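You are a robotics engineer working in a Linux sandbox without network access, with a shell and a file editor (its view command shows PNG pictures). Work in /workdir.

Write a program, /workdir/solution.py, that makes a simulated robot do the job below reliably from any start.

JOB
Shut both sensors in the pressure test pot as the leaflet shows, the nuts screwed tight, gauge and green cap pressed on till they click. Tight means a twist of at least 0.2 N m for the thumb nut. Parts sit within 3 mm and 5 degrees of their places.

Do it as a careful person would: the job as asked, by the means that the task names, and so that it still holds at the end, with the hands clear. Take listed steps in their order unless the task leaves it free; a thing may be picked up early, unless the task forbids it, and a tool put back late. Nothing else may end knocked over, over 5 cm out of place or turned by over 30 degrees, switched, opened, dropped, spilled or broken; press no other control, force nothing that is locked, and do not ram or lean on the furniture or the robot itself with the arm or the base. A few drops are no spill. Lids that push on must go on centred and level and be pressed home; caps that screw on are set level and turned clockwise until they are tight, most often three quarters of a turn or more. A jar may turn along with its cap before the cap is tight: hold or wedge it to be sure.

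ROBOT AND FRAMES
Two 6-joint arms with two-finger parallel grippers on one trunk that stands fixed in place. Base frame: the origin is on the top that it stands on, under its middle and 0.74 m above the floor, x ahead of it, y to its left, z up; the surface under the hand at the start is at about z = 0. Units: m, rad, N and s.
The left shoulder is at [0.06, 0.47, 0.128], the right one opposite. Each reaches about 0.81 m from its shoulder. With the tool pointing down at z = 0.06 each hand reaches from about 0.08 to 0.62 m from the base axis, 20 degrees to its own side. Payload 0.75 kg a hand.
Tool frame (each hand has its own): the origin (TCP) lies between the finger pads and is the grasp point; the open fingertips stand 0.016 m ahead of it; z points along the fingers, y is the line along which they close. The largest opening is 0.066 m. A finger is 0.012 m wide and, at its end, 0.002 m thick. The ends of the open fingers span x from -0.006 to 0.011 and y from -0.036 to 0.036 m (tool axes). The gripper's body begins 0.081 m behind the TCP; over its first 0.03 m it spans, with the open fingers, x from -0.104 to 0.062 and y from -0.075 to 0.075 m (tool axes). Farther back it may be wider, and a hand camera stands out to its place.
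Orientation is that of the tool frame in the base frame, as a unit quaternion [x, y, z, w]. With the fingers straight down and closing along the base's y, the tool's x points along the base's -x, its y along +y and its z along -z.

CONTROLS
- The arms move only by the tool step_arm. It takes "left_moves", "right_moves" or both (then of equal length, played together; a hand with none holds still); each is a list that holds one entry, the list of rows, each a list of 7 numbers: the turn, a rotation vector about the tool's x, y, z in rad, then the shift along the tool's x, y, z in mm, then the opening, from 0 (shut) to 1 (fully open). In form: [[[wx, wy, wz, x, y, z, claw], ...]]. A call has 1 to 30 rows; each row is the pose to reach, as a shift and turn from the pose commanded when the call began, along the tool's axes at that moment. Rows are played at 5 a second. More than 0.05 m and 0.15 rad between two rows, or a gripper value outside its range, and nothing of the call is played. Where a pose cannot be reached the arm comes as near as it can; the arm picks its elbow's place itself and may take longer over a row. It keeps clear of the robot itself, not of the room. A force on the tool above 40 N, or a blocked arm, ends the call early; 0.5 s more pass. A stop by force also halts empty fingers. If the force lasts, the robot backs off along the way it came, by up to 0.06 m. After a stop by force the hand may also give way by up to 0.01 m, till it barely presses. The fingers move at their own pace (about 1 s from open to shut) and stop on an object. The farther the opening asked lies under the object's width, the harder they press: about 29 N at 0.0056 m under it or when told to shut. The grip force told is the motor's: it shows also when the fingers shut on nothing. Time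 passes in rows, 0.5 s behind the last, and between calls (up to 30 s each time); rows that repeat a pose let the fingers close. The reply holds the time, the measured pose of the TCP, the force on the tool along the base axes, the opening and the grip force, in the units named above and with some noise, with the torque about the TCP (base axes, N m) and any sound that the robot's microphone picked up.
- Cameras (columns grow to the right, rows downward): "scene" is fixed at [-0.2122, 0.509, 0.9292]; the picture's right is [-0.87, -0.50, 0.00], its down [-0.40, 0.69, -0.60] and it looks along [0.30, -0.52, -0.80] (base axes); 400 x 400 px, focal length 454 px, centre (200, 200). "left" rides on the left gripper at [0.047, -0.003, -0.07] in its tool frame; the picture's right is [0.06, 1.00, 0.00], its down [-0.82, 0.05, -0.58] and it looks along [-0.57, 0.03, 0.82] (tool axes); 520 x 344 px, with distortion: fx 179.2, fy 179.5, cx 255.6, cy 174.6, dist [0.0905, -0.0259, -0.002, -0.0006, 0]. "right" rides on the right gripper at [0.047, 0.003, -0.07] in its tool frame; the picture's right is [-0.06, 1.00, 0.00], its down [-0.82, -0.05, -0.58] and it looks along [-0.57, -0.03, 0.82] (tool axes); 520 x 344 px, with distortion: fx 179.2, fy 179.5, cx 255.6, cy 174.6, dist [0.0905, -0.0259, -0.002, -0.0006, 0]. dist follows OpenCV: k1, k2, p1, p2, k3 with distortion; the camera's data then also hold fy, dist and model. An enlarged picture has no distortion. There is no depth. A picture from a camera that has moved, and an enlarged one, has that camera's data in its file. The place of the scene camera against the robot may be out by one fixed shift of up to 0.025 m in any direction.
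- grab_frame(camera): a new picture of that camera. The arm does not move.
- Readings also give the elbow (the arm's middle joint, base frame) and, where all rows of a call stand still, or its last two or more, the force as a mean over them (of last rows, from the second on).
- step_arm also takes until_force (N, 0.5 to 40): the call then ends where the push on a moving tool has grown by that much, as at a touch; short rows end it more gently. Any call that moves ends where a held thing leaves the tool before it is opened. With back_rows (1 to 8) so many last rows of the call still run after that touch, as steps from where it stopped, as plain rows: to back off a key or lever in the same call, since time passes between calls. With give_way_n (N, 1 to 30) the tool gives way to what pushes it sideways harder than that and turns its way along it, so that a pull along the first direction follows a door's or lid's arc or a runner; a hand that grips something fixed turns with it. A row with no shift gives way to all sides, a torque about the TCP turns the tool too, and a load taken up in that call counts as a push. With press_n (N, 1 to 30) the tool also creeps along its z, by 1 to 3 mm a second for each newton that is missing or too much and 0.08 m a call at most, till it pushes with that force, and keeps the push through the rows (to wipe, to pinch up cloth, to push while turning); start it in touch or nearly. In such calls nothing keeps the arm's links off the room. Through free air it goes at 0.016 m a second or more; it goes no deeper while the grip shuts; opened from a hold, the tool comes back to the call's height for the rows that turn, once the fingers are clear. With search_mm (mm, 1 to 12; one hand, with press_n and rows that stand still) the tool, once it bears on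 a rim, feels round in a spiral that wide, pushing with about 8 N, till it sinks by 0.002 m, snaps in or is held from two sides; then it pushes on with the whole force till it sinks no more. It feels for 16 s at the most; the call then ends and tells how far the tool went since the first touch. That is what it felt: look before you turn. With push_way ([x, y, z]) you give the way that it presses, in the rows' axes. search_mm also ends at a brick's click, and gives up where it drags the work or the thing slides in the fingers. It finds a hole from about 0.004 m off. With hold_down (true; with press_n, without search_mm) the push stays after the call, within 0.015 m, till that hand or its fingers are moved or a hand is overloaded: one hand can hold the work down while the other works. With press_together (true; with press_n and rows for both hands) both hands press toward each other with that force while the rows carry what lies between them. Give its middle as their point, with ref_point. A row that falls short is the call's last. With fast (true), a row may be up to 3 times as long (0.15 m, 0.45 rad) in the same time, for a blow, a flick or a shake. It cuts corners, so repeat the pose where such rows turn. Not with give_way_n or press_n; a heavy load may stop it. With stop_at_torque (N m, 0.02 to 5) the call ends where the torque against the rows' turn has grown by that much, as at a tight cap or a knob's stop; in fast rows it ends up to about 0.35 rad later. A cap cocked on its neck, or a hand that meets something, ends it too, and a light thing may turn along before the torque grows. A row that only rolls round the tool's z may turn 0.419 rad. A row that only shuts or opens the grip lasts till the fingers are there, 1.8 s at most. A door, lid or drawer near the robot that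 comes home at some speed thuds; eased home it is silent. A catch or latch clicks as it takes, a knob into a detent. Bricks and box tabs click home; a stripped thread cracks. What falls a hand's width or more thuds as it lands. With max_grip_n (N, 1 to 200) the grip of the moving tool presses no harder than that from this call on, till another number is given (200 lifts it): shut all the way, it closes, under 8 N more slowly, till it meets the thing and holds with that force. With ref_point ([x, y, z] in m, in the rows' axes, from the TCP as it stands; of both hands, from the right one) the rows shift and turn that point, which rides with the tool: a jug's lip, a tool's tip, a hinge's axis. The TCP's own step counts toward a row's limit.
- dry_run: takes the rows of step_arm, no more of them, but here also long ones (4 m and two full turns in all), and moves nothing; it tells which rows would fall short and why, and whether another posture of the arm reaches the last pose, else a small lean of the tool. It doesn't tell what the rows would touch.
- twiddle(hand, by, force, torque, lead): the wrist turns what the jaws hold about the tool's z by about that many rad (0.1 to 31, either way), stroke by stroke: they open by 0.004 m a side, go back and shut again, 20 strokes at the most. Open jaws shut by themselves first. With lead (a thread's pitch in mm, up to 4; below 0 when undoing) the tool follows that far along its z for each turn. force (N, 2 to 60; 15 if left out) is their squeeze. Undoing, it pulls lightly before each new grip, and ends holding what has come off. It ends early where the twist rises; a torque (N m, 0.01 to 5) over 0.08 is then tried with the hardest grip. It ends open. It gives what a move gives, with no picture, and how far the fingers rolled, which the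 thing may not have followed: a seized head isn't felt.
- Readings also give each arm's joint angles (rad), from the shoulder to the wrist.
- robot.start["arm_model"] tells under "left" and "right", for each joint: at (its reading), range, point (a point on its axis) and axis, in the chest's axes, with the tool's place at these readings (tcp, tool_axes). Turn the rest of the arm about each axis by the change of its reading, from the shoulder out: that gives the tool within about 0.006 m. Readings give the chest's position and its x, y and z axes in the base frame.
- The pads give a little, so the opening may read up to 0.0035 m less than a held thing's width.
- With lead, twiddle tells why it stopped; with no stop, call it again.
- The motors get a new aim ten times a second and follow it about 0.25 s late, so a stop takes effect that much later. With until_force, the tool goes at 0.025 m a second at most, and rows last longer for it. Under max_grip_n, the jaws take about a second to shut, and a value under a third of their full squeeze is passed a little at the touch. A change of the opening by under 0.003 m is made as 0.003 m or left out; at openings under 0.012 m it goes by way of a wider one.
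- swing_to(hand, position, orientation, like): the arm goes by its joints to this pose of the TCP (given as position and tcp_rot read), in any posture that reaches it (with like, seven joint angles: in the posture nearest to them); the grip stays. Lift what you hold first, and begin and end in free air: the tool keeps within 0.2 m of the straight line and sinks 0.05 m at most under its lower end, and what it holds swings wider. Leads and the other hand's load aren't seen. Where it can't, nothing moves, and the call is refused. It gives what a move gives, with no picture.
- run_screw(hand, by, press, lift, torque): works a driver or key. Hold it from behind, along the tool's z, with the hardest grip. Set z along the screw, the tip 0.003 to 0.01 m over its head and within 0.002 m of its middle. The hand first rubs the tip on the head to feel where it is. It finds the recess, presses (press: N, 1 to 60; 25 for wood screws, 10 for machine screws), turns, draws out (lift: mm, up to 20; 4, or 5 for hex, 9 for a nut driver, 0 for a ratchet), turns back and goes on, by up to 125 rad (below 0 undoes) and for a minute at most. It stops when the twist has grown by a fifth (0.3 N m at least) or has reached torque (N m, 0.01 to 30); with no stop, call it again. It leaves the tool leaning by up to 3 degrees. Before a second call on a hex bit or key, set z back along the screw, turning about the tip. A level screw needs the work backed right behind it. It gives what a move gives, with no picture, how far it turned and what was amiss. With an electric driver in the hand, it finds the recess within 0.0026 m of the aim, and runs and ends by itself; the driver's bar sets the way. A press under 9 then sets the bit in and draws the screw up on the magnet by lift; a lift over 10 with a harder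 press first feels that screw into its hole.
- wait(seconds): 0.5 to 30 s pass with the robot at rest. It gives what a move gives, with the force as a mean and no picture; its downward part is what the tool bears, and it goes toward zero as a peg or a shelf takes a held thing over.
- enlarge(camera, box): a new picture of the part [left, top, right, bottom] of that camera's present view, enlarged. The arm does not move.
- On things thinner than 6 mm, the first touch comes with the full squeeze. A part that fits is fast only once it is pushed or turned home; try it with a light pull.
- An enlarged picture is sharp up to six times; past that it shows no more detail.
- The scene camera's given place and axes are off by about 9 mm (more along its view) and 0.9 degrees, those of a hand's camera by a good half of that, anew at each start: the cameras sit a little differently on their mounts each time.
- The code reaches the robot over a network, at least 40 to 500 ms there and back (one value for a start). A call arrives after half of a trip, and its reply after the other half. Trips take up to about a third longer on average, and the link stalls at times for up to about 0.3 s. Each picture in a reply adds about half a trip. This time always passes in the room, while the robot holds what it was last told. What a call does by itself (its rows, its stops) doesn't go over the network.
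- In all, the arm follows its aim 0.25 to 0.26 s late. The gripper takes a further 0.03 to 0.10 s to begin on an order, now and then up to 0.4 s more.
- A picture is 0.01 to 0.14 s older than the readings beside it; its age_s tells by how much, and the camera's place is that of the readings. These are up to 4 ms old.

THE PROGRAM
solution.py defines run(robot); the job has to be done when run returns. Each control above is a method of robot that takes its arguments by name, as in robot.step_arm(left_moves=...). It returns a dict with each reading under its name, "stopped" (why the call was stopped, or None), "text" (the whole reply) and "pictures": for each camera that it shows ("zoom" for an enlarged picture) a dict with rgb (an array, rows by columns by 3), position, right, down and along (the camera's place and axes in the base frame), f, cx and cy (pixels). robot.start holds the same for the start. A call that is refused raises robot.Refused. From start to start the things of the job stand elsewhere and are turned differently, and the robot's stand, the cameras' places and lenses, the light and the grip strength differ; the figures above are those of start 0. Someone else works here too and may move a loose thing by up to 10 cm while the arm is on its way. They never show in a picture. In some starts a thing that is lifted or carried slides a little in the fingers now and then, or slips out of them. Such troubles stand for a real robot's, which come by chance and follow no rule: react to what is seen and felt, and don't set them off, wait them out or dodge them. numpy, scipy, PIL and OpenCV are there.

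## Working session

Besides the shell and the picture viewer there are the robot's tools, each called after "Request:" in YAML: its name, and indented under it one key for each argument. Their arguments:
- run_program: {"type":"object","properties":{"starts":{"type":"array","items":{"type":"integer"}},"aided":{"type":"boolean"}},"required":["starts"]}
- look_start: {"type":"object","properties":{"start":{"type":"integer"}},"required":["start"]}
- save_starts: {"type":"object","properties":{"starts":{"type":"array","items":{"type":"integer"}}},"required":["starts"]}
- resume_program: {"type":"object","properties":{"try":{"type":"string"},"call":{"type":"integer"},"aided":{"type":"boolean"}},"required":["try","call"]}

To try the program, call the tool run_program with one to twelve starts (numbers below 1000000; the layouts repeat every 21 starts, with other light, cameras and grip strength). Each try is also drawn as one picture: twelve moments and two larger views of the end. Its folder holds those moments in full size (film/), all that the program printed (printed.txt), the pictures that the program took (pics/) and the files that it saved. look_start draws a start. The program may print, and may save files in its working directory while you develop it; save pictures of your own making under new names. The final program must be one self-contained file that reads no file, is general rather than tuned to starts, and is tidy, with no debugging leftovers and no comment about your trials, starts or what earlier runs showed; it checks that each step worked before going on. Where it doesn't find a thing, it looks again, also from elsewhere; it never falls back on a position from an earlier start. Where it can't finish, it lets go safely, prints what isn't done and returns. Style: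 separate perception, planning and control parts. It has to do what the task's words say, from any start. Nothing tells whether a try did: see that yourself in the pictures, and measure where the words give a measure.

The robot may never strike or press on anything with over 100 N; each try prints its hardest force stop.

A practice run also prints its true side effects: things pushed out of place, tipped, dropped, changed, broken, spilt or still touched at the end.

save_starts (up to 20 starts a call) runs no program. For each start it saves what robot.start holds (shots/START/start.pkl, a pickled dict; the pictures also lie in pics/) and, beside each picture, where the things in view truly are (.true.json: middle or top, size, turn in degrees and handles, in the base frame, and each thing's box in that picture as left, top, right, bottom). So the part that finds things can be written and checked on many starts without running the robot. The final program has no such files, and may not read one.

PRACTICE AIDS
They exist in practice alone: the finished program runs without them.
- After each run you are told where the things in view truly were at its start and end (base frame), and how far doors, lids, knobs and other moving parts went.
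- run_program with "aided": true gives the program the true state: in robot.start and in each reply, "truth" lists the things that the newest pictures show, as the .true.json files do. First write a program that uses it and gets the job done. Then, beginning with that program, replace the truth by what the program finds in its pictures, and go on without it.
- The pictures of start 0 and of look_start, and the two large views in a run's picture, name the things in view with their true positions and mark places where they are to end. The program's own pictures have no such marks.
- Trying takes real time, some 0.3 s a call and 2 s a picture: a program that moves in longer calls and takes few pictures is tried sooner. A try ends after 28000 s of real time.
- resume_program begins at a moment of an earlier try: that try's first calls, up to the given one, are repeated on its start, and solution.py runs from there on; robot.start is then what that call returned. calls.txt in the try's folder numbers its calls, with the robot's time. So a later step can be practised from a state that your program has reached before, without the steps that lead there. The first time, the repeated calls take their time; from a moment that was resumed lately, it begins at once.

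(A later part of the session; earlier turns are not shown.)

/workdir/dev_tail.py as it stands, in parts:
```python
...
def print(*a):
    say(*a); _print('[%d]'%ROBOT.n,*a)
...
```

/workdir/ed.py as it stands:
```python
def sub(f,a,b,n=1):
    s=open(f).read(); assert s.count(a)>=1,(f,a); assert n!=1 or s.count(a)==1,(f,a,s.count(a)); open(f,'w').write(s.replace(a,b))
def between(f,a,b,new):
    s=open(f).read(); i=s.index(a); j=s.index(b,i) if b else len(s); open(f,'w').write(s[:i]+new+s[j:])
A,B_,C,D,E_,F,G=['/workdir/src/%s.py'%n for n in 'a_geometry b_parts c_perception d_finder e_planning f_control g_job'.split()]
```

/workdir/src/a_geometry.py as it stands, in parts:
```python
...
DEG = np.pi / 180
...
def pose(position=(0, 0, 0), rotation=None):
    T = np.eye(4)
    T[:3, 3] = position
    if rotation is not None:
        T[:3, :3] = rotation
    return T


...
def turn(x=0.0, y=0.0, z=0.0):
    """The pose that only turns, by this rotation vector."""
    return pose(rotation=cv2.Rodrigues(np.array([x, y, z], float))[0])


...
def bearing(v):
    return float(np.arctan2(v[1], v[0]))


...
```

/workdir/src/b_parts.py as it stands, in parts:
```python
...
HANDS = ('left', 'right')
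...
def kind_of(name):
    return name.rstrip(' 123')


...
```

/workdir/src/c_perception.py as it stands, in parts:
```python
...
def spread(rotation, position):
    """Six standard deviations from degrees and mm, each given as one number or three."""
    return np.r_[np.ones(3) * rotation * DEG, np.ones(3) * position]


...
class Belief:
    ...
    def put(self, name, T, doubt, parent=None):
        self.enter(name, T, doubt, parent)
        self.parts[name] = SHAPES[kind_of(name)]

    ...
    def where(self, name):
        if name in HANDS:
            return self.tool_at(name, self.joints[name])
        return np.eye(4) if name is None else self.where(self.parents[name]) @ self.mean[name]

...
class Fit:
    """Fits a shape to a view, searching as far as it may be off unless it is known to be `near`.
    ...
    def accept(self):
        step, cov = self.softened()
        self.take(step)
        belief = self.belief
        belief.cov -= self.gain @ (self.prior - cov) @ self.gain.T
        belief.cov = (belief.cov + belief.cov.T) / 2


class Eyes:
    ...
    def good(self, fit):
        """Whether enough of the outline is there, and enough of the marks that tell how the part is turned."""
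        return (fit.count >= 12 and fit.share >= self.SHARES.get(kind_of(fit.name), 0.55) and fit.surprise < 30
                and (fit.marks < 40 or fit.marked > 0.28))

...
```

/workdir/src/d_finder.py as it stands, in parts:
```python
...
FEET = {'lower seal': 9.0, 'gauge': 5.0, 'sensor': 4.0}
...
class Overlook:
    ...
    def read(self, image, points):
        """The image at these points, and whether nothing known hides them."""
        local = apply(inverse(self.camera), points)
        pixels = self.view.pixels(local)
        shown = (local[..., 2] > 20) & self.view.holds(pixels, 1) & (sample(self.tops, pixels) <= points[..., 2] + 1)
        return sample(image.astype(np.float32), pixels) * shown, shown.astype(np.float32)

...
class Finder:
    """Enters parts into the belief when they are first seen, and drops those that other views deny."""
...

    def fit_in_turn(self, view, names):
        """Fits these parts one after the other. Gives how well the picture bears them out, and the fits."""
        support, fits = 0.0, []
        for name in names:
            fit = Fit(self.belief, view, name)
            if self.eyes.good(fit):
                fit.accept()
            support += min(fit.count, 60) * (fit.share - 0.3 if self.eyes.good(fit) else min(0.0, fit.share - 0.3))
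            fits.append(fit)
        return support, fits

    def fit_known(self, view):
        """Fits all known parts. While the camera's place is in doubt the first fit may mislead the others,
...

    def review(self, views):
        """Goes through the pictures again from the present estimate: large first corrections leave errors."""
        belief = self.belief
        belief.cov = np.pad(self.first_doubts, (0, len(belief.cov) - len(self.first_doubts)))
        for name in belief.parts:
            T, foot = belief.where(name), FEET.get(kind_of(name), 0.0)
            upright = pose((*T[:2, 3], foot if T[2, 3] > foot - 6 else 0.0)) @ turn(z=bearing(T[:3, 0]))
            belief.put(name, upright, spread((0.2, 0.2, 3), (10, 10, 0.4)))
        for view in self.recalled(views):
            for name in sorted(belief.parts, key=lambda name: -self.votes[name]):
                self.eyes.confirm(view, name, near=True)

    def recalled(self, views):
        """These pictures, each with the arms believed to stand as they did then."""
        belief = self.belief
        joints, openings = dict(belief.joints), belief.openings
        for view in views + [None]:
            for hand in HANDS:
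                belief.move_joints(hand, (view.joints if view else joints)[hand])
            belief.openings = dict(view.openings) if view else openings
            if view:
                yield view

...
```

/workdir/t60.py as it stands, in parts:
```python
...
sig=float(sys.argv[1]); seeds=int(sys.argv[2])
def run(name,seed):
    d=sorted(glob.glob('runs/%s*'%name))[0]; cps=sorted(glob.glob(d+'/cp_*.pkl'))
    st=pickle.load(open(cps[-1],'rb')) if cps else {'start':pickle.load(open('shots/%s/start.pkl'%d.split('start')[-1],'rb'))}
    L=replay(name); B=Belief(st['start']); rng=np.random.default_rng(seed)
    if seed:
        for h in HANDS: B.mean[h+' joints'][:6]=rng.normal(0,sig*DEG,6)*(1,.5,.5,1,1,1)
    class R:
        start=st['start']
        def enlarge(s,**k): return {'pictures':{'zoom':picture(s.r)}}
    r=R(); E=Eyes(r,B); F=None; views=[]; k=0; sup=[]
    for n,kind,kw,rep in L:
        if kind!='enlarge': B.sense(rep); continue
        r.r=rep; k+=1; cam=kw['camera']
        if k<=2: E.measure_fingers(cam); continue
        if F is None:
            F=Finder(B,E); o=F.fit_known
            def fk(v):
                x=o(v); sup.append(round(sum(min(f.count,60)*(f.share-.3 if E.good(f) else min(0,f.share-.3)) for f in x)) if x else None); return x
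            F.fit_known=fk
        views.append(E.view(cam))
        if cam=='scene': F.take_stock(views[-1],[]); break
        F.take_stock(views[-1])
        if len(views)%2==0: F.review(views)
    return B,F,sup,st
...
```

```bash
cd /workdir; python3 - <<'E'
from ed import *
sub(D,'''    def fit_in_turn(self, view, names):''','''    def fit_in_turn(self, view, names, near=False):''')
sub(D,'''            fit = Fit(self.belief, view, name)
            if self.eyes.good(fit):
                fit.accept()
            support''','''            fit = Fit(self.belief, view, name, near=near)
            if self.eyes.good(fit):
                fit.accept()
            support''')
between(D,'''    def review(self, views):''','''    def recalled(self''','''    def review(self, views):
        """Goes through the pictures again from the present estimate: large first corrections leave errors.
        Gives the least share of the parts in plain sight that one camera's pictures bear out."""
        belief, verdicts = self.belief, {}
        belief.cov = np.pad(self.first_doubts, (0, len(belief.cov) - len(self.first_doubts)))
        for name in belief.parts:
            T, foot = belief.where(name), FEET.get(kind_of(name), 0.0)
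            upright = pose((*T[:2, 3], foot if T[2, 3] > foot - 6 else 0.0)) @ turn(z=bearing(T[:3, 0]))
            belief.put(name, upright, spread((0.2, 0.2, 3), (10, 10, 0.4)))
        for view in self.recalled(views):
            fits = self.fit_in_turn(view, sorted(belief.parts, key=lambda name: -self.votes[name]), near=True)[1]
            verdicts.setdefault(view.camera, []).extend(self.eyes.good(fit) for fit in fits if fit.count >= 25)
        return min((np.mean(verdict) for verdict in verdicts.values() if verdict), default=0.0)

''')
sub('t60.py','''        if len(views)%2==0: F.review(views)''','''        if len(views)%2==0: sup.append('%.2f'%F.review(views))''')
sub('t60.py','''def run(name,seed):''','''if os.environ.get('NOALIGN'): Finder.VAGUE=1e9
def run(name,seed):''')
E
R=$(ls runs | grep '^04[7-9]_'); NOALIGN=1 python3 t60.py 2 0 049_start53;  python3 t60.py 2 4 049_start29;  (timeout 560 python3 t60.py 2 0 $(echo "$R" | awk 'NR%2') > /tmp/s1.out 2>&1 &  timeout 560 python3 t60.py 2 0 $(echo "$R" | awk 'NR%2==0') > /tmp/s2.out 2>&1; wait); cat /tmp/s1.out /tmp/s2.out | cut -c1-170
```

```text
049_start53 0 err 0 maxjoint 9.7 [None, 154, '1.00', 160, 43, '1.00', -18, -82, '0.33', -16, -36, '0.15', 86] missing ['lid', 'gauge', 'sensor 1', 'sensor 2', 'nut 2', 'cap']
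049_start29 0 err 0 maxjoint 4.9 [None, 73, '1.00', 162, 51, '1.00', 180, 212, '0.96', 158, 179, '0.97', 311] missing ['nut 3']
049_start29 1 err 14 maxjoint 4.9 [None, 29, '1.00', 95, 18, '0.46', 141, 142, '0.24', 151, 157, '0.18', 280] missing ['nut 3']
049_start29 2 err 40 maxjoint 4.8 [None, -8, '0.23', 59, 0, '0.24', 116, 185, '0.28', 62, 81, '0.63', 280] missing ['nut 3']
049_start29 3 err 8 maxjoint 6.4 [None, 59, '1.00', 136, 19, '1.00', 138, 227, '0.23', 144, 156, '0.15', 306] missing ['nut 3']
049_start29 4 err 0 maxjoint 4.9 [None, 83, '1.00', 162, 44, '1.00', 188, 234, '0.96', 158, 179, '0.97', 310] missing ['nut 3']
047_start25 0 err 0 maxjoint 2.3 [None, 124, '1.00', 133, 40, '1.00', 150, 229, '1.00', 206, 133, '1.00', 301] missing []
047_start33 0 err 0 maxjoint 3.2 [None, 159, '1.00', 177, 63, '1.00', 155, 149, '0.78', 151, 145, '0.89', 358] missing []
048_start22 0 err 0 maxjoint 3.5 [None, 144, '1.00', 144, 40, '1.00', 140, 182, '1.00', 195, 165, '1.00', 327] missing []
048_start27 0 err 0 maxjoint 2.4 [None, 123, '1.00', 148, 34, '1.00', 128, 197, '1.00', 164, 112, '1.00', 300] missing []
048_start30 0 err 0 maxjoint 3.1 [None, 134, '1.00', 149, 67, '1.00', 132, 214, '0.97', 194, 113, '0.97', 264] missing ['nut 2']
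048_start34 0 err 0 maxjoint 2.7 [None, 143, '1.00', 155, 74, '1.00', 133, 230, '0.95', 176, 113, '0.97', 328] missing []
049_start21 0 err 0 maxjoint 2.8 [None, 132, '1.00', 150, 43, '1.00', 102, 233, '0.95', 206, 104, '0.97', 331] missing []
049_start24 0 err 0 maxjoint 6.4 [None, 132, '1.00', 148, 33, '1.00', 115, 242, '0.96', 225, 112, '0.97', 278] missing []
049_start37 0 err 0 maxjoint 2.6 [None, 183, '1.00', 179, 35, '1.00', 232, 302, '1.00', 152, 194, '1.00', 361] missing []
049_start39 0 err 0 maxjoint 4.7 [None, 86, '0.93', 163, 50, '0.96', 104, 223, '0.91', 141, 149, '0.92', 346] missing []
049_start46 0 err 0 maxjoint 2.3 [None, 131, '1.00', 138, 41, '1.00', 88, 245, '0.97', 182, 97, '0.94', 239] missing []
049_start54 0 err 0 maxjoint 3.2 [None, 140, '1.00', 176, 31, '1.00', 175, 164, '0.87', 168, 148, '0.91', 320] missing []
047_start32 0 err 0 maxjoint 3.8 [None, 137, '1.00', 137, 20, '1.00', 148, 280, '0.96', 211, 160, '0.97', 298] missing []
047_start36 0 err 0 maxjoint 3.8 [None, 144, '1.00', 161, 40, '1.00', 102, 272, '1.00', 166, 124, '1.00', 314] missing []
048_start26 0 err 0 maxjoint 2.2 [None, 132, '1.00', 156, 40, '1.00', 89, 194, '0.93', 127, 101, '0.97', 294] missing ['nut 3']
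048_start28 0 err 0 maxjoint 5.3 [None, 77, '0.86', 85, 13, '0.92', 114, 217, '1.00', 137, 156, '1.00', 297] missing []
048_start31 0 err 0 maxjoint 1.7 [None, 142, '1.00', 124, 29, '1.00', 90, 220, '1.00', 203, 131, '1.00', 306] missing []
048_start35 0 err 0 maxjoint 2.9 [None, 131, '1.00', 135, 36, '1.00', 86, 238, '1.00', 264, 126, '1.00', 290] missing []
049_start23 0 err 0 maxjoint 1.5 [None, 136, '1.00', 139, 38, '1.00', 149, 258, '1.00', 157, 94, '1.00', 369] missing []
049_start29 0 err 0 maxjoint 4.9 [None, 73, '1.00', 162, 51, '1.00', 180, 212, '0.96', 158, 179, '0.97', 311] missing ['nut 3']
049_start38 0 err 0 maxjoint 1.8 [None, 149, '1.00', 154, 44, '1.00', 89, 222, '0.94', 216, 86, '0.97', 325] missing []
049_start40 0 err 0 maxjoint 3.4 [None, 151, '1.00', 145, 41, '1.00', 141, 231, '1.00', 172, 101, '0.90', 325] missing []
049_start53 0 err 0 maxjoint 3.7 [None, 154, '1.00', 160, 43, '1.00', 147, 244, '0.96', 211, 227, '0.97', 287] missing []
049_start57 0 err 0 maxjoint 3.9 [None, 137, '1.00', 152, 43, '1.00', 141, 296, '1.00', 224, 163, '1.00', 327] missing []
```

```bash
cd /workdir; cat > t61.py <<'E'
import sys; sys.argv=['x','2','0']
exec(open('t60.py').read())
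o=Finder.fit_in_turn
def f(self,view,names,near=False):
    r=o(self,view,names,near)
    if near or 1: print('   ','R' if near else 'O',view.camera,' '.join('%s%s:%d/%.2f/%.0f'%('' if self.eyes.good(x) else '!',x.name,x.count,x.share,x.surprise) for x in r[1] if x.count>=12),'|',self.belief.mean['left joints'][:6]/DEG)
    return r
Finder.fit_in_turn=f
B,F,sup,st=run('049_start29',3); print(sup)
E
python3 t61.py | cut -c1-250 | head -40
```

```text
    O left  | [ 4.08 -2.56  0.42 -1.14 -0.91 -0.43]
    O left lid:52/0.83/2 nut 1:35/0.94/1 cap:15/0.93/1 | [ 2.22  0.15 -0.25  5.    0.48  0.08]
    R left lid:102/0.92/0 nut 1:28/0.64/0 cap:30/1.00/0 gauge:23/0.65/0 nut 2:38/0.63/0 holder:27/0.78/0 sensor 1:33/0.94/0 sensor 2:35/0.80/0 | [ 2.21 -0.31  0.15  4.96  0.25 -0.09]
    R left lid:52/0.81/1 nut 1:35/0.89/1 cap:15/0.93/1 gauge:55/0.64/2 nut 2:39/0.82/2 holder:36/0.44/0 sensor 1:33/0.85/1 sensor 2:34/0.71/0 | [ 2.42  0.24 -0.31  4.93  0.42  0.5 ]
    O left lid:86/0.93/1 gauge:48/0.54/0 sensor 1:39/0.97/0 sensor 2:37/1.00/0 nut 1:34/0.79/0 nut 2:38/0.76/1 | [ 2.48  0.25 -0.28  4.89  0.36  0.72]
    O left sensor 2:35/0.83/1 | [ 2.66  0.41 -0.27  4.82  0.35  0.99]
    R left lid:102/0.90/0 nut 1:28/0.64/0 sensor 2:35/0.80/0 cap:30/1.00/0 gauge:23/0.57/0 nut 2:38/0.63/0 sensor 1:33/0.94/0 holder:26/0.88/0 base:192/0.68/2 | [ 2.84  0.29 -0.26  4.73  0.47  1.04]
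    R left lid:52/0.81/0 nut 1:34/0.91/1 sensor 2:34/0.74/0 cap:15/0.93/1 gauge:55/0.65/2 nut 2:39/0.82/3 sensor 1:33/0.82/1 holder:36/0.44/0 base:221/0.73/1 | [ 2.62  0.5  -0.36  4.84  0.4   0.95]
    R left lid:86/0.94/1 nut 1:34/0.82/0 sensor 2:37/1.00/0 gauge:48/0.54/0 nut 2:38/0.76/1 sensor 1:39/0.97/0 holder:20/1.00/0 base:64/0.69/0 | [ 2.58  0.4  -0.27  4.83  0.37  0.96]
    R left sensor 2:35/0.83/1 holder:12/0.75/0 base:270/0.73/2 | [ 2.65  0.33 -0.19  4.83  0.37  1.04]
    O right lid:29/0.72/3 base:228/0.46/10 !gauge:50/0.10/0 sensor 1:43/0.53/1 !sensor 2:47/0.34/0 nut 1:51/1.00/6 nut 2:37/0.89/1 cap:52/0.60/8 | [ 1.54  0.33 -0.21  4.81  0.37  1.06]
    O right nut 1:51/1.00/2 base:220/0.43/12 lid:30/0.57/5 gauge:51/0.47/11 sensor 1:45/0.67/2 sensor 2:47/0.53/1 nut 2:36/0.78/3 cap:52/0.67/5 | [ 1.2   0.4  -0.19  4.84  0.32  1.08]
    O right nut 2:33/0.94/3 !base:193/0.17/3 !gauge:50/0.00/0 !sensor 1:38/0.13/4 !sensor 2:46/0.35/6 !nut 1:50/0.00/0 !cap:52/0.00/0 | [ 2.61  0.32 -0.17  4.83  0.37  1.04]
    O right cap:52/0.98/1 !base:215/0.33/2 lid:28/0.71/9 gauge:51/0.75/2 sensor 1:43/0.67/9 sensor 2:44/0.43/1 nut 1:51/0.84/9 nut 2:36/0.83/1 | [ 0.67  0.45 -0.3   4.82  0.37  1.09]
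    O right base:217/0.59/23 !lid:67/0.36/2 upper seal:58/0.98/13 lower seal:66/0.97/11 cradle:25/1.00/0 gauge:53/0.70/1 sensor 1:36/0.81/2 sensor 2:37/0.84/0 nut 1:37/0.97/2 nut 2:40/1.00/0 | [-0.41  0.23 -0.13  4.82  0.35  1.1 ]
    R left nut 1:28/0.96/3 sensor 2:24/0.42/0 !lid:104/0.08/1 !gauge:33/0.27/0 !nut 2:37/0.27/0 !sensor 1:31/0.29/0 cap:31/1.00/0 !base:203/0.28/1 !upper seal:27/0.04/0 !lower seal:60/0.52/4 !cradle:86/0.17/0 holder:26/0.65/1 !barrel:22/0.23/1 | [ 0.
    R left !nut 1:31/0.06/1 !sensor 2:38/0.26/0 !lid:66/0.11/0 !gauge:57/0.23/0 !nut 2:38/0.18/1 sensor 1:32/0.47/1 !base:208/0.20/3 !upper seal:59/0.15/1 !lower seal:64/0.25/3 !cradle:85/0.20/1 !holder:41/0.17/1 !barrel:27/0.26/0 | [-0.05 -2.39 -3.3
    R left !nut 1:33/0.18/0 sensor 2:41/0.76/1 !lid:95/0.06/0 !gauge:61/0.26/0 nut 2:39/0.79/0 sensor 1:36/0.44/3 !base:61/0.23/1 holder:22/0.73/2 | [ 0.88 -2.32 -2.54  5.35  3.58  2.94]
    R left sensor 2:35/0.63/2 !base:251/0.20/3 !upper seal:45/0.04/0 !lower seal:60/0.35/2 !cradle:86/0.15/1 holder:14/0.50/3 !barrel:18/0.22/1 | [ 0.32 -2.69 -2.76  5.61  3.74  2.38]
    R right nut 1:50/1.00/0 sensor 2:42/0.64/0 lid:34/0.74/1 gauge:51/0.73/0 nut 2:32/0.75/6 sensor 1:46/0.76/4 cap:52/0.98/5 base:212/0.52/3 upper seal:63/1.00/10 lower seal:49/0.94/3 cradle:90/0.96/6 holder:31/0.48/4 !barrel:60/0.53/5 | [-0.18 -2.8
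    R right !nut 1:25/0.16/0 !sensor 2:33/0.33/0 !lid:61/0.23/1 !gauge:51/0.27/1 !nut 2:40/0.10/0 !sensor 1:33/0.33/1 !cap:13/0.31/3 !base:217/0.33/11 upper seal:58/0.98/23 lower seal:65/0.95/12 cradle:24/1.00/5 holder:12/0.58/1 barrel:42/0.95/1 | [-
    O right !base:85/0.25/0 lid:13/0.85/3 upper seal:101/0.93/9 lower seal:63/1.00/1 cradle:62/0.90/0 barrel:49/0.80/3 | [-0.9  -4.03 -0.86  5.78  2.99  2.66]
    O right base:287/0.58/26 lid:33/0.91/2 gauge:51/0.61/2 sensor 1:40/0.80/0 sensor 2:34/0.65/0 nut 1:49/1.00/5 nut 2:42/0.71/7 cap:33/0.91/1 | [-0.71 -4.49 -0.31  5.82  2.53  2.67]
    R left !lid:102/0.12/1 nut 1:28/0.86/1 !sensor 2:22/0.32/0 !gauge:30/0.20/0 !nut 2:38/0.37/0 !sensor 1:30/0.37/1 cap:31/0.97/0 !upper seal:30/0.03/0 !lower seal:59/0.10/0 !cradle:86/0.12/1 !base:199/0.25/2 !barrel:22/0.23/1 holder:22/0.59/0 | [-0
    R left !lid:78/0.05/0 !nut 1:31/0.00/0 !sensor 2:39/0.28/1 !gauge:54/0.26/0 !nut 2:38/0.00/0 !sensor 1:33/0.30/1 !upper seal:58/0.14/1 !lower seal:64/0.25/2 !cradle:85/0.18/0 !base:208/0.22/5 !barrel:27/0.19/1 !holder:41/0.12/0 | [-0.26 -5.6  -1.
    R left !lid:95/0.07/0 !nut 1:33/0.24/3 sensor 2:41/0.76/1 !gauge:59/0.29/1 nut 2:38/0.82/0 sensor 1:36/0.50/0 !base:60/0.25/1 holder:24/0.88/2 | [ 0.92 -3.98 -1.84  5.52  3.58  4.95]
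    R left !sensor 2:36/0.19/0 !upper seal:49/0.06/0 !lower seal:61/0.31/3 !cradle:86/0.14/0 !base:250/0.13/0 !barrel:15/0.33/0 !holder:14/0.07/0 | [ 0.92 -3.98 -1.84  5.52  3.58  4.95]
    R right lid:33/0.73/0 nut 1:50/1.00/0 sensor 2:42/0.64/2 gauge:51/0.73/0 nut 2:32/0.94/8 sensor 1:47/0.77/2 cap:52/0.98/3 upper seal:62/1.00/8 lower seal:49/0.98/3 cradle:90/0.91/3 base:218/0.61/8 !barrel:61/0.54/1 !holder:30/0.37/3 | [ 0.99 -4.3
    R right !lid:72/0.47/3 nut 1:31/1.00/4 sensor 2:34/0.85/6 gauge:52/0.81/0 nut 2:39/1.00/5 sensor 1:33/0.94/0 upper seal:58/0.97/3 lower seal:66/0.98/2 cradle:25/1.00/1 base:221/0.67/1 barrel:42/0.95/0 holder:12/0.58/1 | [ 1.72 -5.48  1.86  4.29  
    R right lid:12/0.92/0 upper seal:100/0.94/3 lower seal:63/1.00/1 cradle:62/0.90/0 base:89/0.53/0 barrel:49/0.78/0 | [ 1.7  -5.41  1.82  4.3   0.24  5.02]
    R right lid:33/0.91/0 nut 1:49/0.98/0 sensor 2:35/0.60/0 gauge:51/0.63/2 nut 2:41/0.98/6 sensor 1:38/0.87/1 cap:33/0.97/1 lower seal:12/1.00/0 base:289/0.59/2 !holder:26/0.23/1 | [ 2.46 -5.96  2.59  3.9  -0.51  5.69]
    O scene base:214/0.72/4 lid:106/0.95/3 upper seal:76/1.00/5 lower seal:63/0.89/2 cradle:98/0.84/0 barrel:20/0.95/1 gauge:59/0.56/1 sensor 1:26/0.81/2 sensor 2:26/0.73/3 nut 1:43/1.00/6 nut 2:41/1.00/2 cap:29/1.00/2 | [ 2.47 -6.41  2.89  3.95 -0.5
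    O scene lid:106/0.95/3 base:216/0.69/1 upper seal:76/1.00/4 lower seal:62/0.89/2 cradle:98/0.84/1 barrel:20/0.95/1 gauge:59/0.56/2 sensor 1:26/0.81/2 sensor 2:26/0.73/3 nut 1:43/1.00/6 nut 2:41/1.00/2 cap:29/1.00/2 | [ 2.4  -6.38  2.9   3.93 -0.5
    O scene upper seal:75/1.00/1 base:217/0.70/6 lid:106/0.95/0 lower seal:62/0.89/3 cradle:98/0.84/1 barrel:20/0.95/1 gauge:60/0.57/1 sensor 1:26/0.77/2 sensor 2:26/0.73/3 nut 1:43/1.00/5 nut 2:41/1.00/2 cap:29/1.00/2 | [ 2.45 -6.41  2.91  3.93 -0.5
    O scene lower seal:63/0.89/1 base:215/0.69/8 lid:106/0.95/1 upper seal:76/1.00/3 cradle:98/0.84/1 barrel:20/0.95/1 gauge:60/0.57/2 sensor 1:26/0.77/2 sensor 2:26/0.73/3 nut 1:43/1.00/5 nut 2:41/1.00/2 cap:29/0.97/2 | [ 2.42 -6.4   2.91  3.94 -0.5
    O scene cradle:98/0.84/2 base:215/0.69/4 lid:106/0.95/0 upper seal:76/1.00/3 lower seal:63/0.89/1 barrel:20/0.95/1 gauge:60/0.57/1 sensor 1:26/0.81/2 sensor 2:26/0.73/3 nut 1:43/1.00/5 nut 2:41/1.00/2 cap:29/1.00/2 | [ 2.39 -6.38  2.9   3.94 -0.5
    O scene barrel:20/1.00/1 base:215/0.69/7 lid:106/0.95/0 upper seal:76/1.00/2 lower seal:62/0.89/2 cradle:98/0.82/1 gauge:60/0.57/2 sensor 1:26/0.81/2 sensor 2:26/0.73/3 nut 1:43/1.00/6 nut 2:41/1.00/3 cap:29/1.00/2 | [ 2.34 -6.39  2.92  3.91 -0.5
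    O scene sensor 1:26/0.81/2 !base:214/0.08/0 !lid:105/0.13/0 upper seal:76/1.00/21 !lower seal:63/0.13/2 !cradle:98/0.23/2 !barrel:19/0.16/0 !gauge:58/0.03/0 !sensor 2:30/0.07/0 !nut 1:41/0.00/0 !nut 2:40/0.00/0 !cap:28/0.00/0 | [ 2.12 -6.07  2.83
    O scene sensor 2:26/0.81/0 base:215/0.69/13 lid:106/0.95/1 upper seal:76/1.00/5 lower seal:62/0.89/1 cradle:98/0.84/0 barrel:20/0.95/1 gauge:59/0.56/1 sensor 1:26/0.81/0 nut 1:43/1.00/7 nut 2:41/1.00/2 cap:29/0.97/3 | [ 2.22 -6.33  2.76  3.99 -0.
    O scene nut 1:43/1.00/0 base:215/0.69/5 lid:106/0.95/0 upper seal:76/1.00/3 lower seal:63/0.89/2 cradle:98/0.84/0 barrel:20/0.95/1 gauge:59/0.56/2 sensor 1:26/0.77/3 sensor 2:26/0.73/3 nut 2:41/1.00/2 cap:29/0.97/2 | [ 2.57 -6.3   2.76  4.   -0.4
```

```bash
cd /workdir; python3 - <<'E'
from ed import *
between(D,'''    def review(self, views):''','''    def recalled(self''','''    def review(self, views):
        """Goes through the pictures again from the present estimate, as large first corrections leave errors.
        Gives the least share of the parts in plain sight that one camera's pictures bear out."""
        belief, mean, share = self.belief, dict(self.belief.mean), 0.0
        for near in (True, False, True):
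            belief.cov = np.pad(self.first_doubts, (0, len(belief.cov) - len(self.first_doubts)))
            belief.mean = belief.mean if near else mean
            for name in belief.parts:
                T, foot = belief.where(name), FEET.get(kind_of(name), 0.0)
                upright = pose((*T[:2, 3], foot if T[2, 3] > foot - 6 else 0.0)) @ turn(z=bearing(T[:3, 0]))
                belief.put(name, upright, spread((0.2, 0.2, 3), (10, 10, 0.4)))
            verdicts, names = {}, sorted(belief.parts, key=lambda name: -self.votes[name])
            for view in self.recalled(views):
                fits = self.fit_in_turn(view, names, near=True)[1] if near else self.fit_known(view)
                verdicts.setdefault(view.camera, []).extend(self.eyes.good(fit) for fit in fits if fit.count >= 25)
            share = min((np.mean(verdict) for verdict in verdicts.values() if verdict), default=0.0)
            if near and share > 0.7:
                break
        return share

''')
E
(python3 t60.py 2 8 049_start29 > /tmp/s1.out &  python3 t60.py 3 3 048_start28 049_start39 049_start24 049_start54 > /tmp/s2.out; wait); cat /tmp/s1.out /tmp/s2.out | cut -c1-170
```

```text
049_start29 0 err 0 maxjoint 4.9 [None, 73, '1.00', 162, 51, '1.00', 180, 212, '0.96', 158, 179, '0.97', 311] missing ['nut 3']
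049_start29 1 err 10 maxjoint 4.8 [None, 29, '1.00', 95, 18, 165, 149, 156, 26, '0.57', 125, -65, 179, 177, 154, 47, 228, -37, '0.58', 44, -42, '0.95', 307] missing ['nut
049_start29 2 err 37 maxjoint 4.9 [None, -8, 95, 78, '0.82', 96, 0, '0.88', 79, -86, '0.79', -30, -59, '0.84', 305] missing ['nut 3']
049_start29 3 err 10 maxjoint 4.9 [None, 59, '1.00', 136, 19, '1.00', 138, 227, 233, 264, 159, 107, 324, 255, '0.76', 151, 186, 237, 258, 159, 109, 323, 256, 151, 182, '0
049_start29 4 err 0 maxjoint 4.9 [None, 83, '1.00', 162, 44, '1.00', 188, 234, '0.96', 158, 179, '0.97', 310] missing ['nut 3']
049_start29 5 err 0 maxjoint 4.9 [None, 78, '1.00', 163, 51, '1.00', 189, 232, '0.96', 159, 181, '0.97', 310] missing ['nut 3']
049_start29 6 err 0 maxjoint 4.9 [None, 81, '1.00', 160, 51, '1.00', 184, 231, '0.96', 158, 180, '0.97', 310] missing ['nut 3']
049_start29 7 err 0 maxjoint 4.9 [None, 76, '1.00', 161, 44, '1.00', 191, 234, '0.96', 151, 182, '0.97', 310] missing ['nut 3']
049_start29 8 err 0 maxjoint 4.9 [None, 57, '1.00', 139, 18, '1.00', 157, 140, 242, 252, 160, 108, 321, 255, '0.96', 161, 173, '0.97', 307] missing ['nut 3']
048_start28 0 err 0 maxjoint 5.3 [None, 77, '0.86', 85, 13, '0.92', 114, 217, '1.00', 137, 156, '1.00', 297] missing []
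048_start28 1 err 0 maxjoint 5.3 [None, 75, '0.86', 84, 13, '0.92', 116, 217, '1.00', 142, 157, '1.00', 295] missing []
048_start28 2 err 0 maxjoint 5.3 [None, 87, '1.00', 78, 8, '1.00', 85, 185, '1.00', 144, 142, '1.00', 297] missing []
048_start28 3 err 2 maxjoint 5.4 [None, 76, '0.86', 85, 12, '1.00', 64, -70, 223, 180, 127, 102, 181, -29, '0.95', 58, 120, '1.00', 263] missing ['nut 2', 'nut 3']
049_start39 0 err 0 maxjoint 4.7 [None, 86, '0.93', 163, 50, '0.96', 104, 223, '0.91', 141, 149, '0.92', 346] missing []
049_start39 1 err 1 maxjoint 4.7 [None, 62, '0.86', 52, 26, '0.96', 105, 237, '0.91', 135, 153, '0.92', 347] missing []
049_start39 2 err 2 maxjoint 4.7 [None, 79, '0.93', 140, 24, '0.96', 59, 206, '0.88', 135, 135, '0.86', 337] missing []
049_start39 3 err 20 maxjoint 7.4 [None, 67, '0.86', 52, 28, '0.95', 44, -85, 180, 201, 119, 74, 152, -14, '0.25', -24, 43, 158, 172, 109, 65, 123, -27, 60, 111, '0.22', 
049_start24 0 err 0 maxjoint 6.4 [None, 132, '1.00', 148, 33, '1.00', 115, 242, '0.96', 225, 112, '0.97', 278] missing []
049_start24 1 err 0 maxjoint 6.4 [None, 115, '1.00', 146, 34, '1.00', 117, 242, '0.96', 224, 114, '0.97', 278] missing []
049_start24 2 err 0 maxjoint 6.4 [None, 133, '1.00', 146, 33, '1.00', 118, 159, '0.96', 223, 113, '0.97', 280] missing []
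049_start24 3 err 45 maxjoint 3.6 [None, 67, '1.00', 149, 34, '1.00', None, None, 248, 180, 147, 123, 54, -54, '0.18', 14, -23, 238, 179, 148, 107, 55, -37, 6, -22, '0.11
049_start54 0 err 0 maxjoint 3.2 [None, 140, '1.00', 176, 31, '1.00', 175, 164, '0.87', 168, 148, '0.91', 320] missing []
049_start54 1 err 0 maxjoint 3.2 [None, 137, '1.00', 181, 31, '1.00', 176, 165, '0.87', 167, 146, '0.91', 321] missing []
049_start54 2 err 0 maxjoint 3.2 [None, 137, '1.00', 179, 31, '1.00', 165, 168, '0.87', 167, 148, '0.91', 319] missing []
049_start54 3 err 0 maxjoint 3.1 [None, 130, '1.00', 178, 31, '1.00', 94, 102, '0.87', 168, 147, '0.91', 323] missing []
```

```bash
cd /workdir; cat > t61.py <<'E'
import sys; sys.argv=['x','2','0']
exec(open('t60.py').read())
ref=run('049_start29',0)[0]
for s in (1,2):
    B,F,sup,st=run('049_start29',s); print(sup); print(F.votes)
    print({n:np.round(B.where(n)[:3,3]-ref.where(n)[:3,3]).tolist() if n in ref.parts else B.where(n)[:3,3] for n in B.parts}); print([B.mean[h+' joints'][:6]/DEG for h in HANDS],[ref.mean[h+' joints'][:6]/DEG for h in HANDS])
E
python3 t61.py | cut -c1-600 | head -40
```

```text
[None, 29, '1.00', 95, 18, 165, 149, 156, 26, '0.57', 125, -65, 179, 177, 154, 47, 228, -37, '0.58', 44, -42, '0.95', 307]
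{'nut 1': 5, 'cap': 4, 'gauge': 4, 'nut 2': 4, 'holder': 1, 'sensor 1': 4, 'sensor 2': 5, 'lid': 4, 'base': 2, 'lower seal': 2, 'cradle': 3, 'upper seal': 2, 'barrel': 2}
{'nut 1': [0.0, 0.0, 0.0], 'cap': [0.0, 0.0, 0.0], 'gauge': [0.0, 0.0, 0.0], 'nut 2': [0.0, 0.0, 0.0], 'holder': [3.0, 10.0, -0.0], 'sensor 1': [1.0, 0.0, -0.0], 'sensor 2': [-32.0, 9.0, -0.0], 'lid': [0.0, 0.0, -0.0], 'cradle': [1.0, 1.0, 0.0], 'upper seal': [1.0, 0.0, -0.0], 'lower seal': [1.0, 0.0, 0.0], 'barrel': [1.0, 0.0, 0.0], 'base': [0.0, 0.0, -0.0]}
[array([-1.12, -0.87,  0.77,  4.82,  0.24,  1.02]), array([-0.58, -1.01,  1.03, -0.51,  2.37, -2.46])] [array([-1.11, -0.62,  0.67,  4.86,  0.26,  0.95]), array([-0.54, -1.06,  1.14, -0.49,  2.34, -2.32])]
[None, -8, 95, 78, '0.82', 96, 0, '0.88', 79, -86, '0.79', -30, -59, '0.84', 305]
{'nut 1': 3, 'cap': 2, 'gauge': 4, 'nut 2': 4, 'holder': 1, 'sensor 1': 4, 'sensor 2': 4, 'lid': 3, 'base': 2, 'upper seal': 2, 'lower seal': 2, 'cradle': 2, 'barrel': 2}
{'cap': [0.0, 1.0, -0.0], 'gauge': [0.0, 1.0, 0.0], 'nut 1': [0.0, 1.0, 0.0], 'nut 2': [0.0, 1.0, 0.0], 'holder': [10.0, 35.0, -0.0], 'sensor 1': [0.0, 1.0, -0.0], 'sensor 2': [-32.0, 10.0, -0.0], 'lid': [1.0, 1.0, -0.0], 'upper seal': [1.0, 1.0, -0.0], 'lower seal': [1.0, 1.0, 0.0], 'cradle': [1.0, 1.0, 0.0], 'barrel': [1.0, 1.0, 0.0], 'base': [-0.0, -0.0, -0.0]}
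[array([-1.37, -0.74,  0.73,  4.9 ,  0.22,  0.69]), array([-0.57, -0.75,  0.86, -0.56,  2.44, -2.4 ])] [array([-1.11, -0.62,  0.67,  4.86,  0.26,  0.95]), array([-0.54, -1.06,  1.14, -0.49,  2.34, -2.32])]
```

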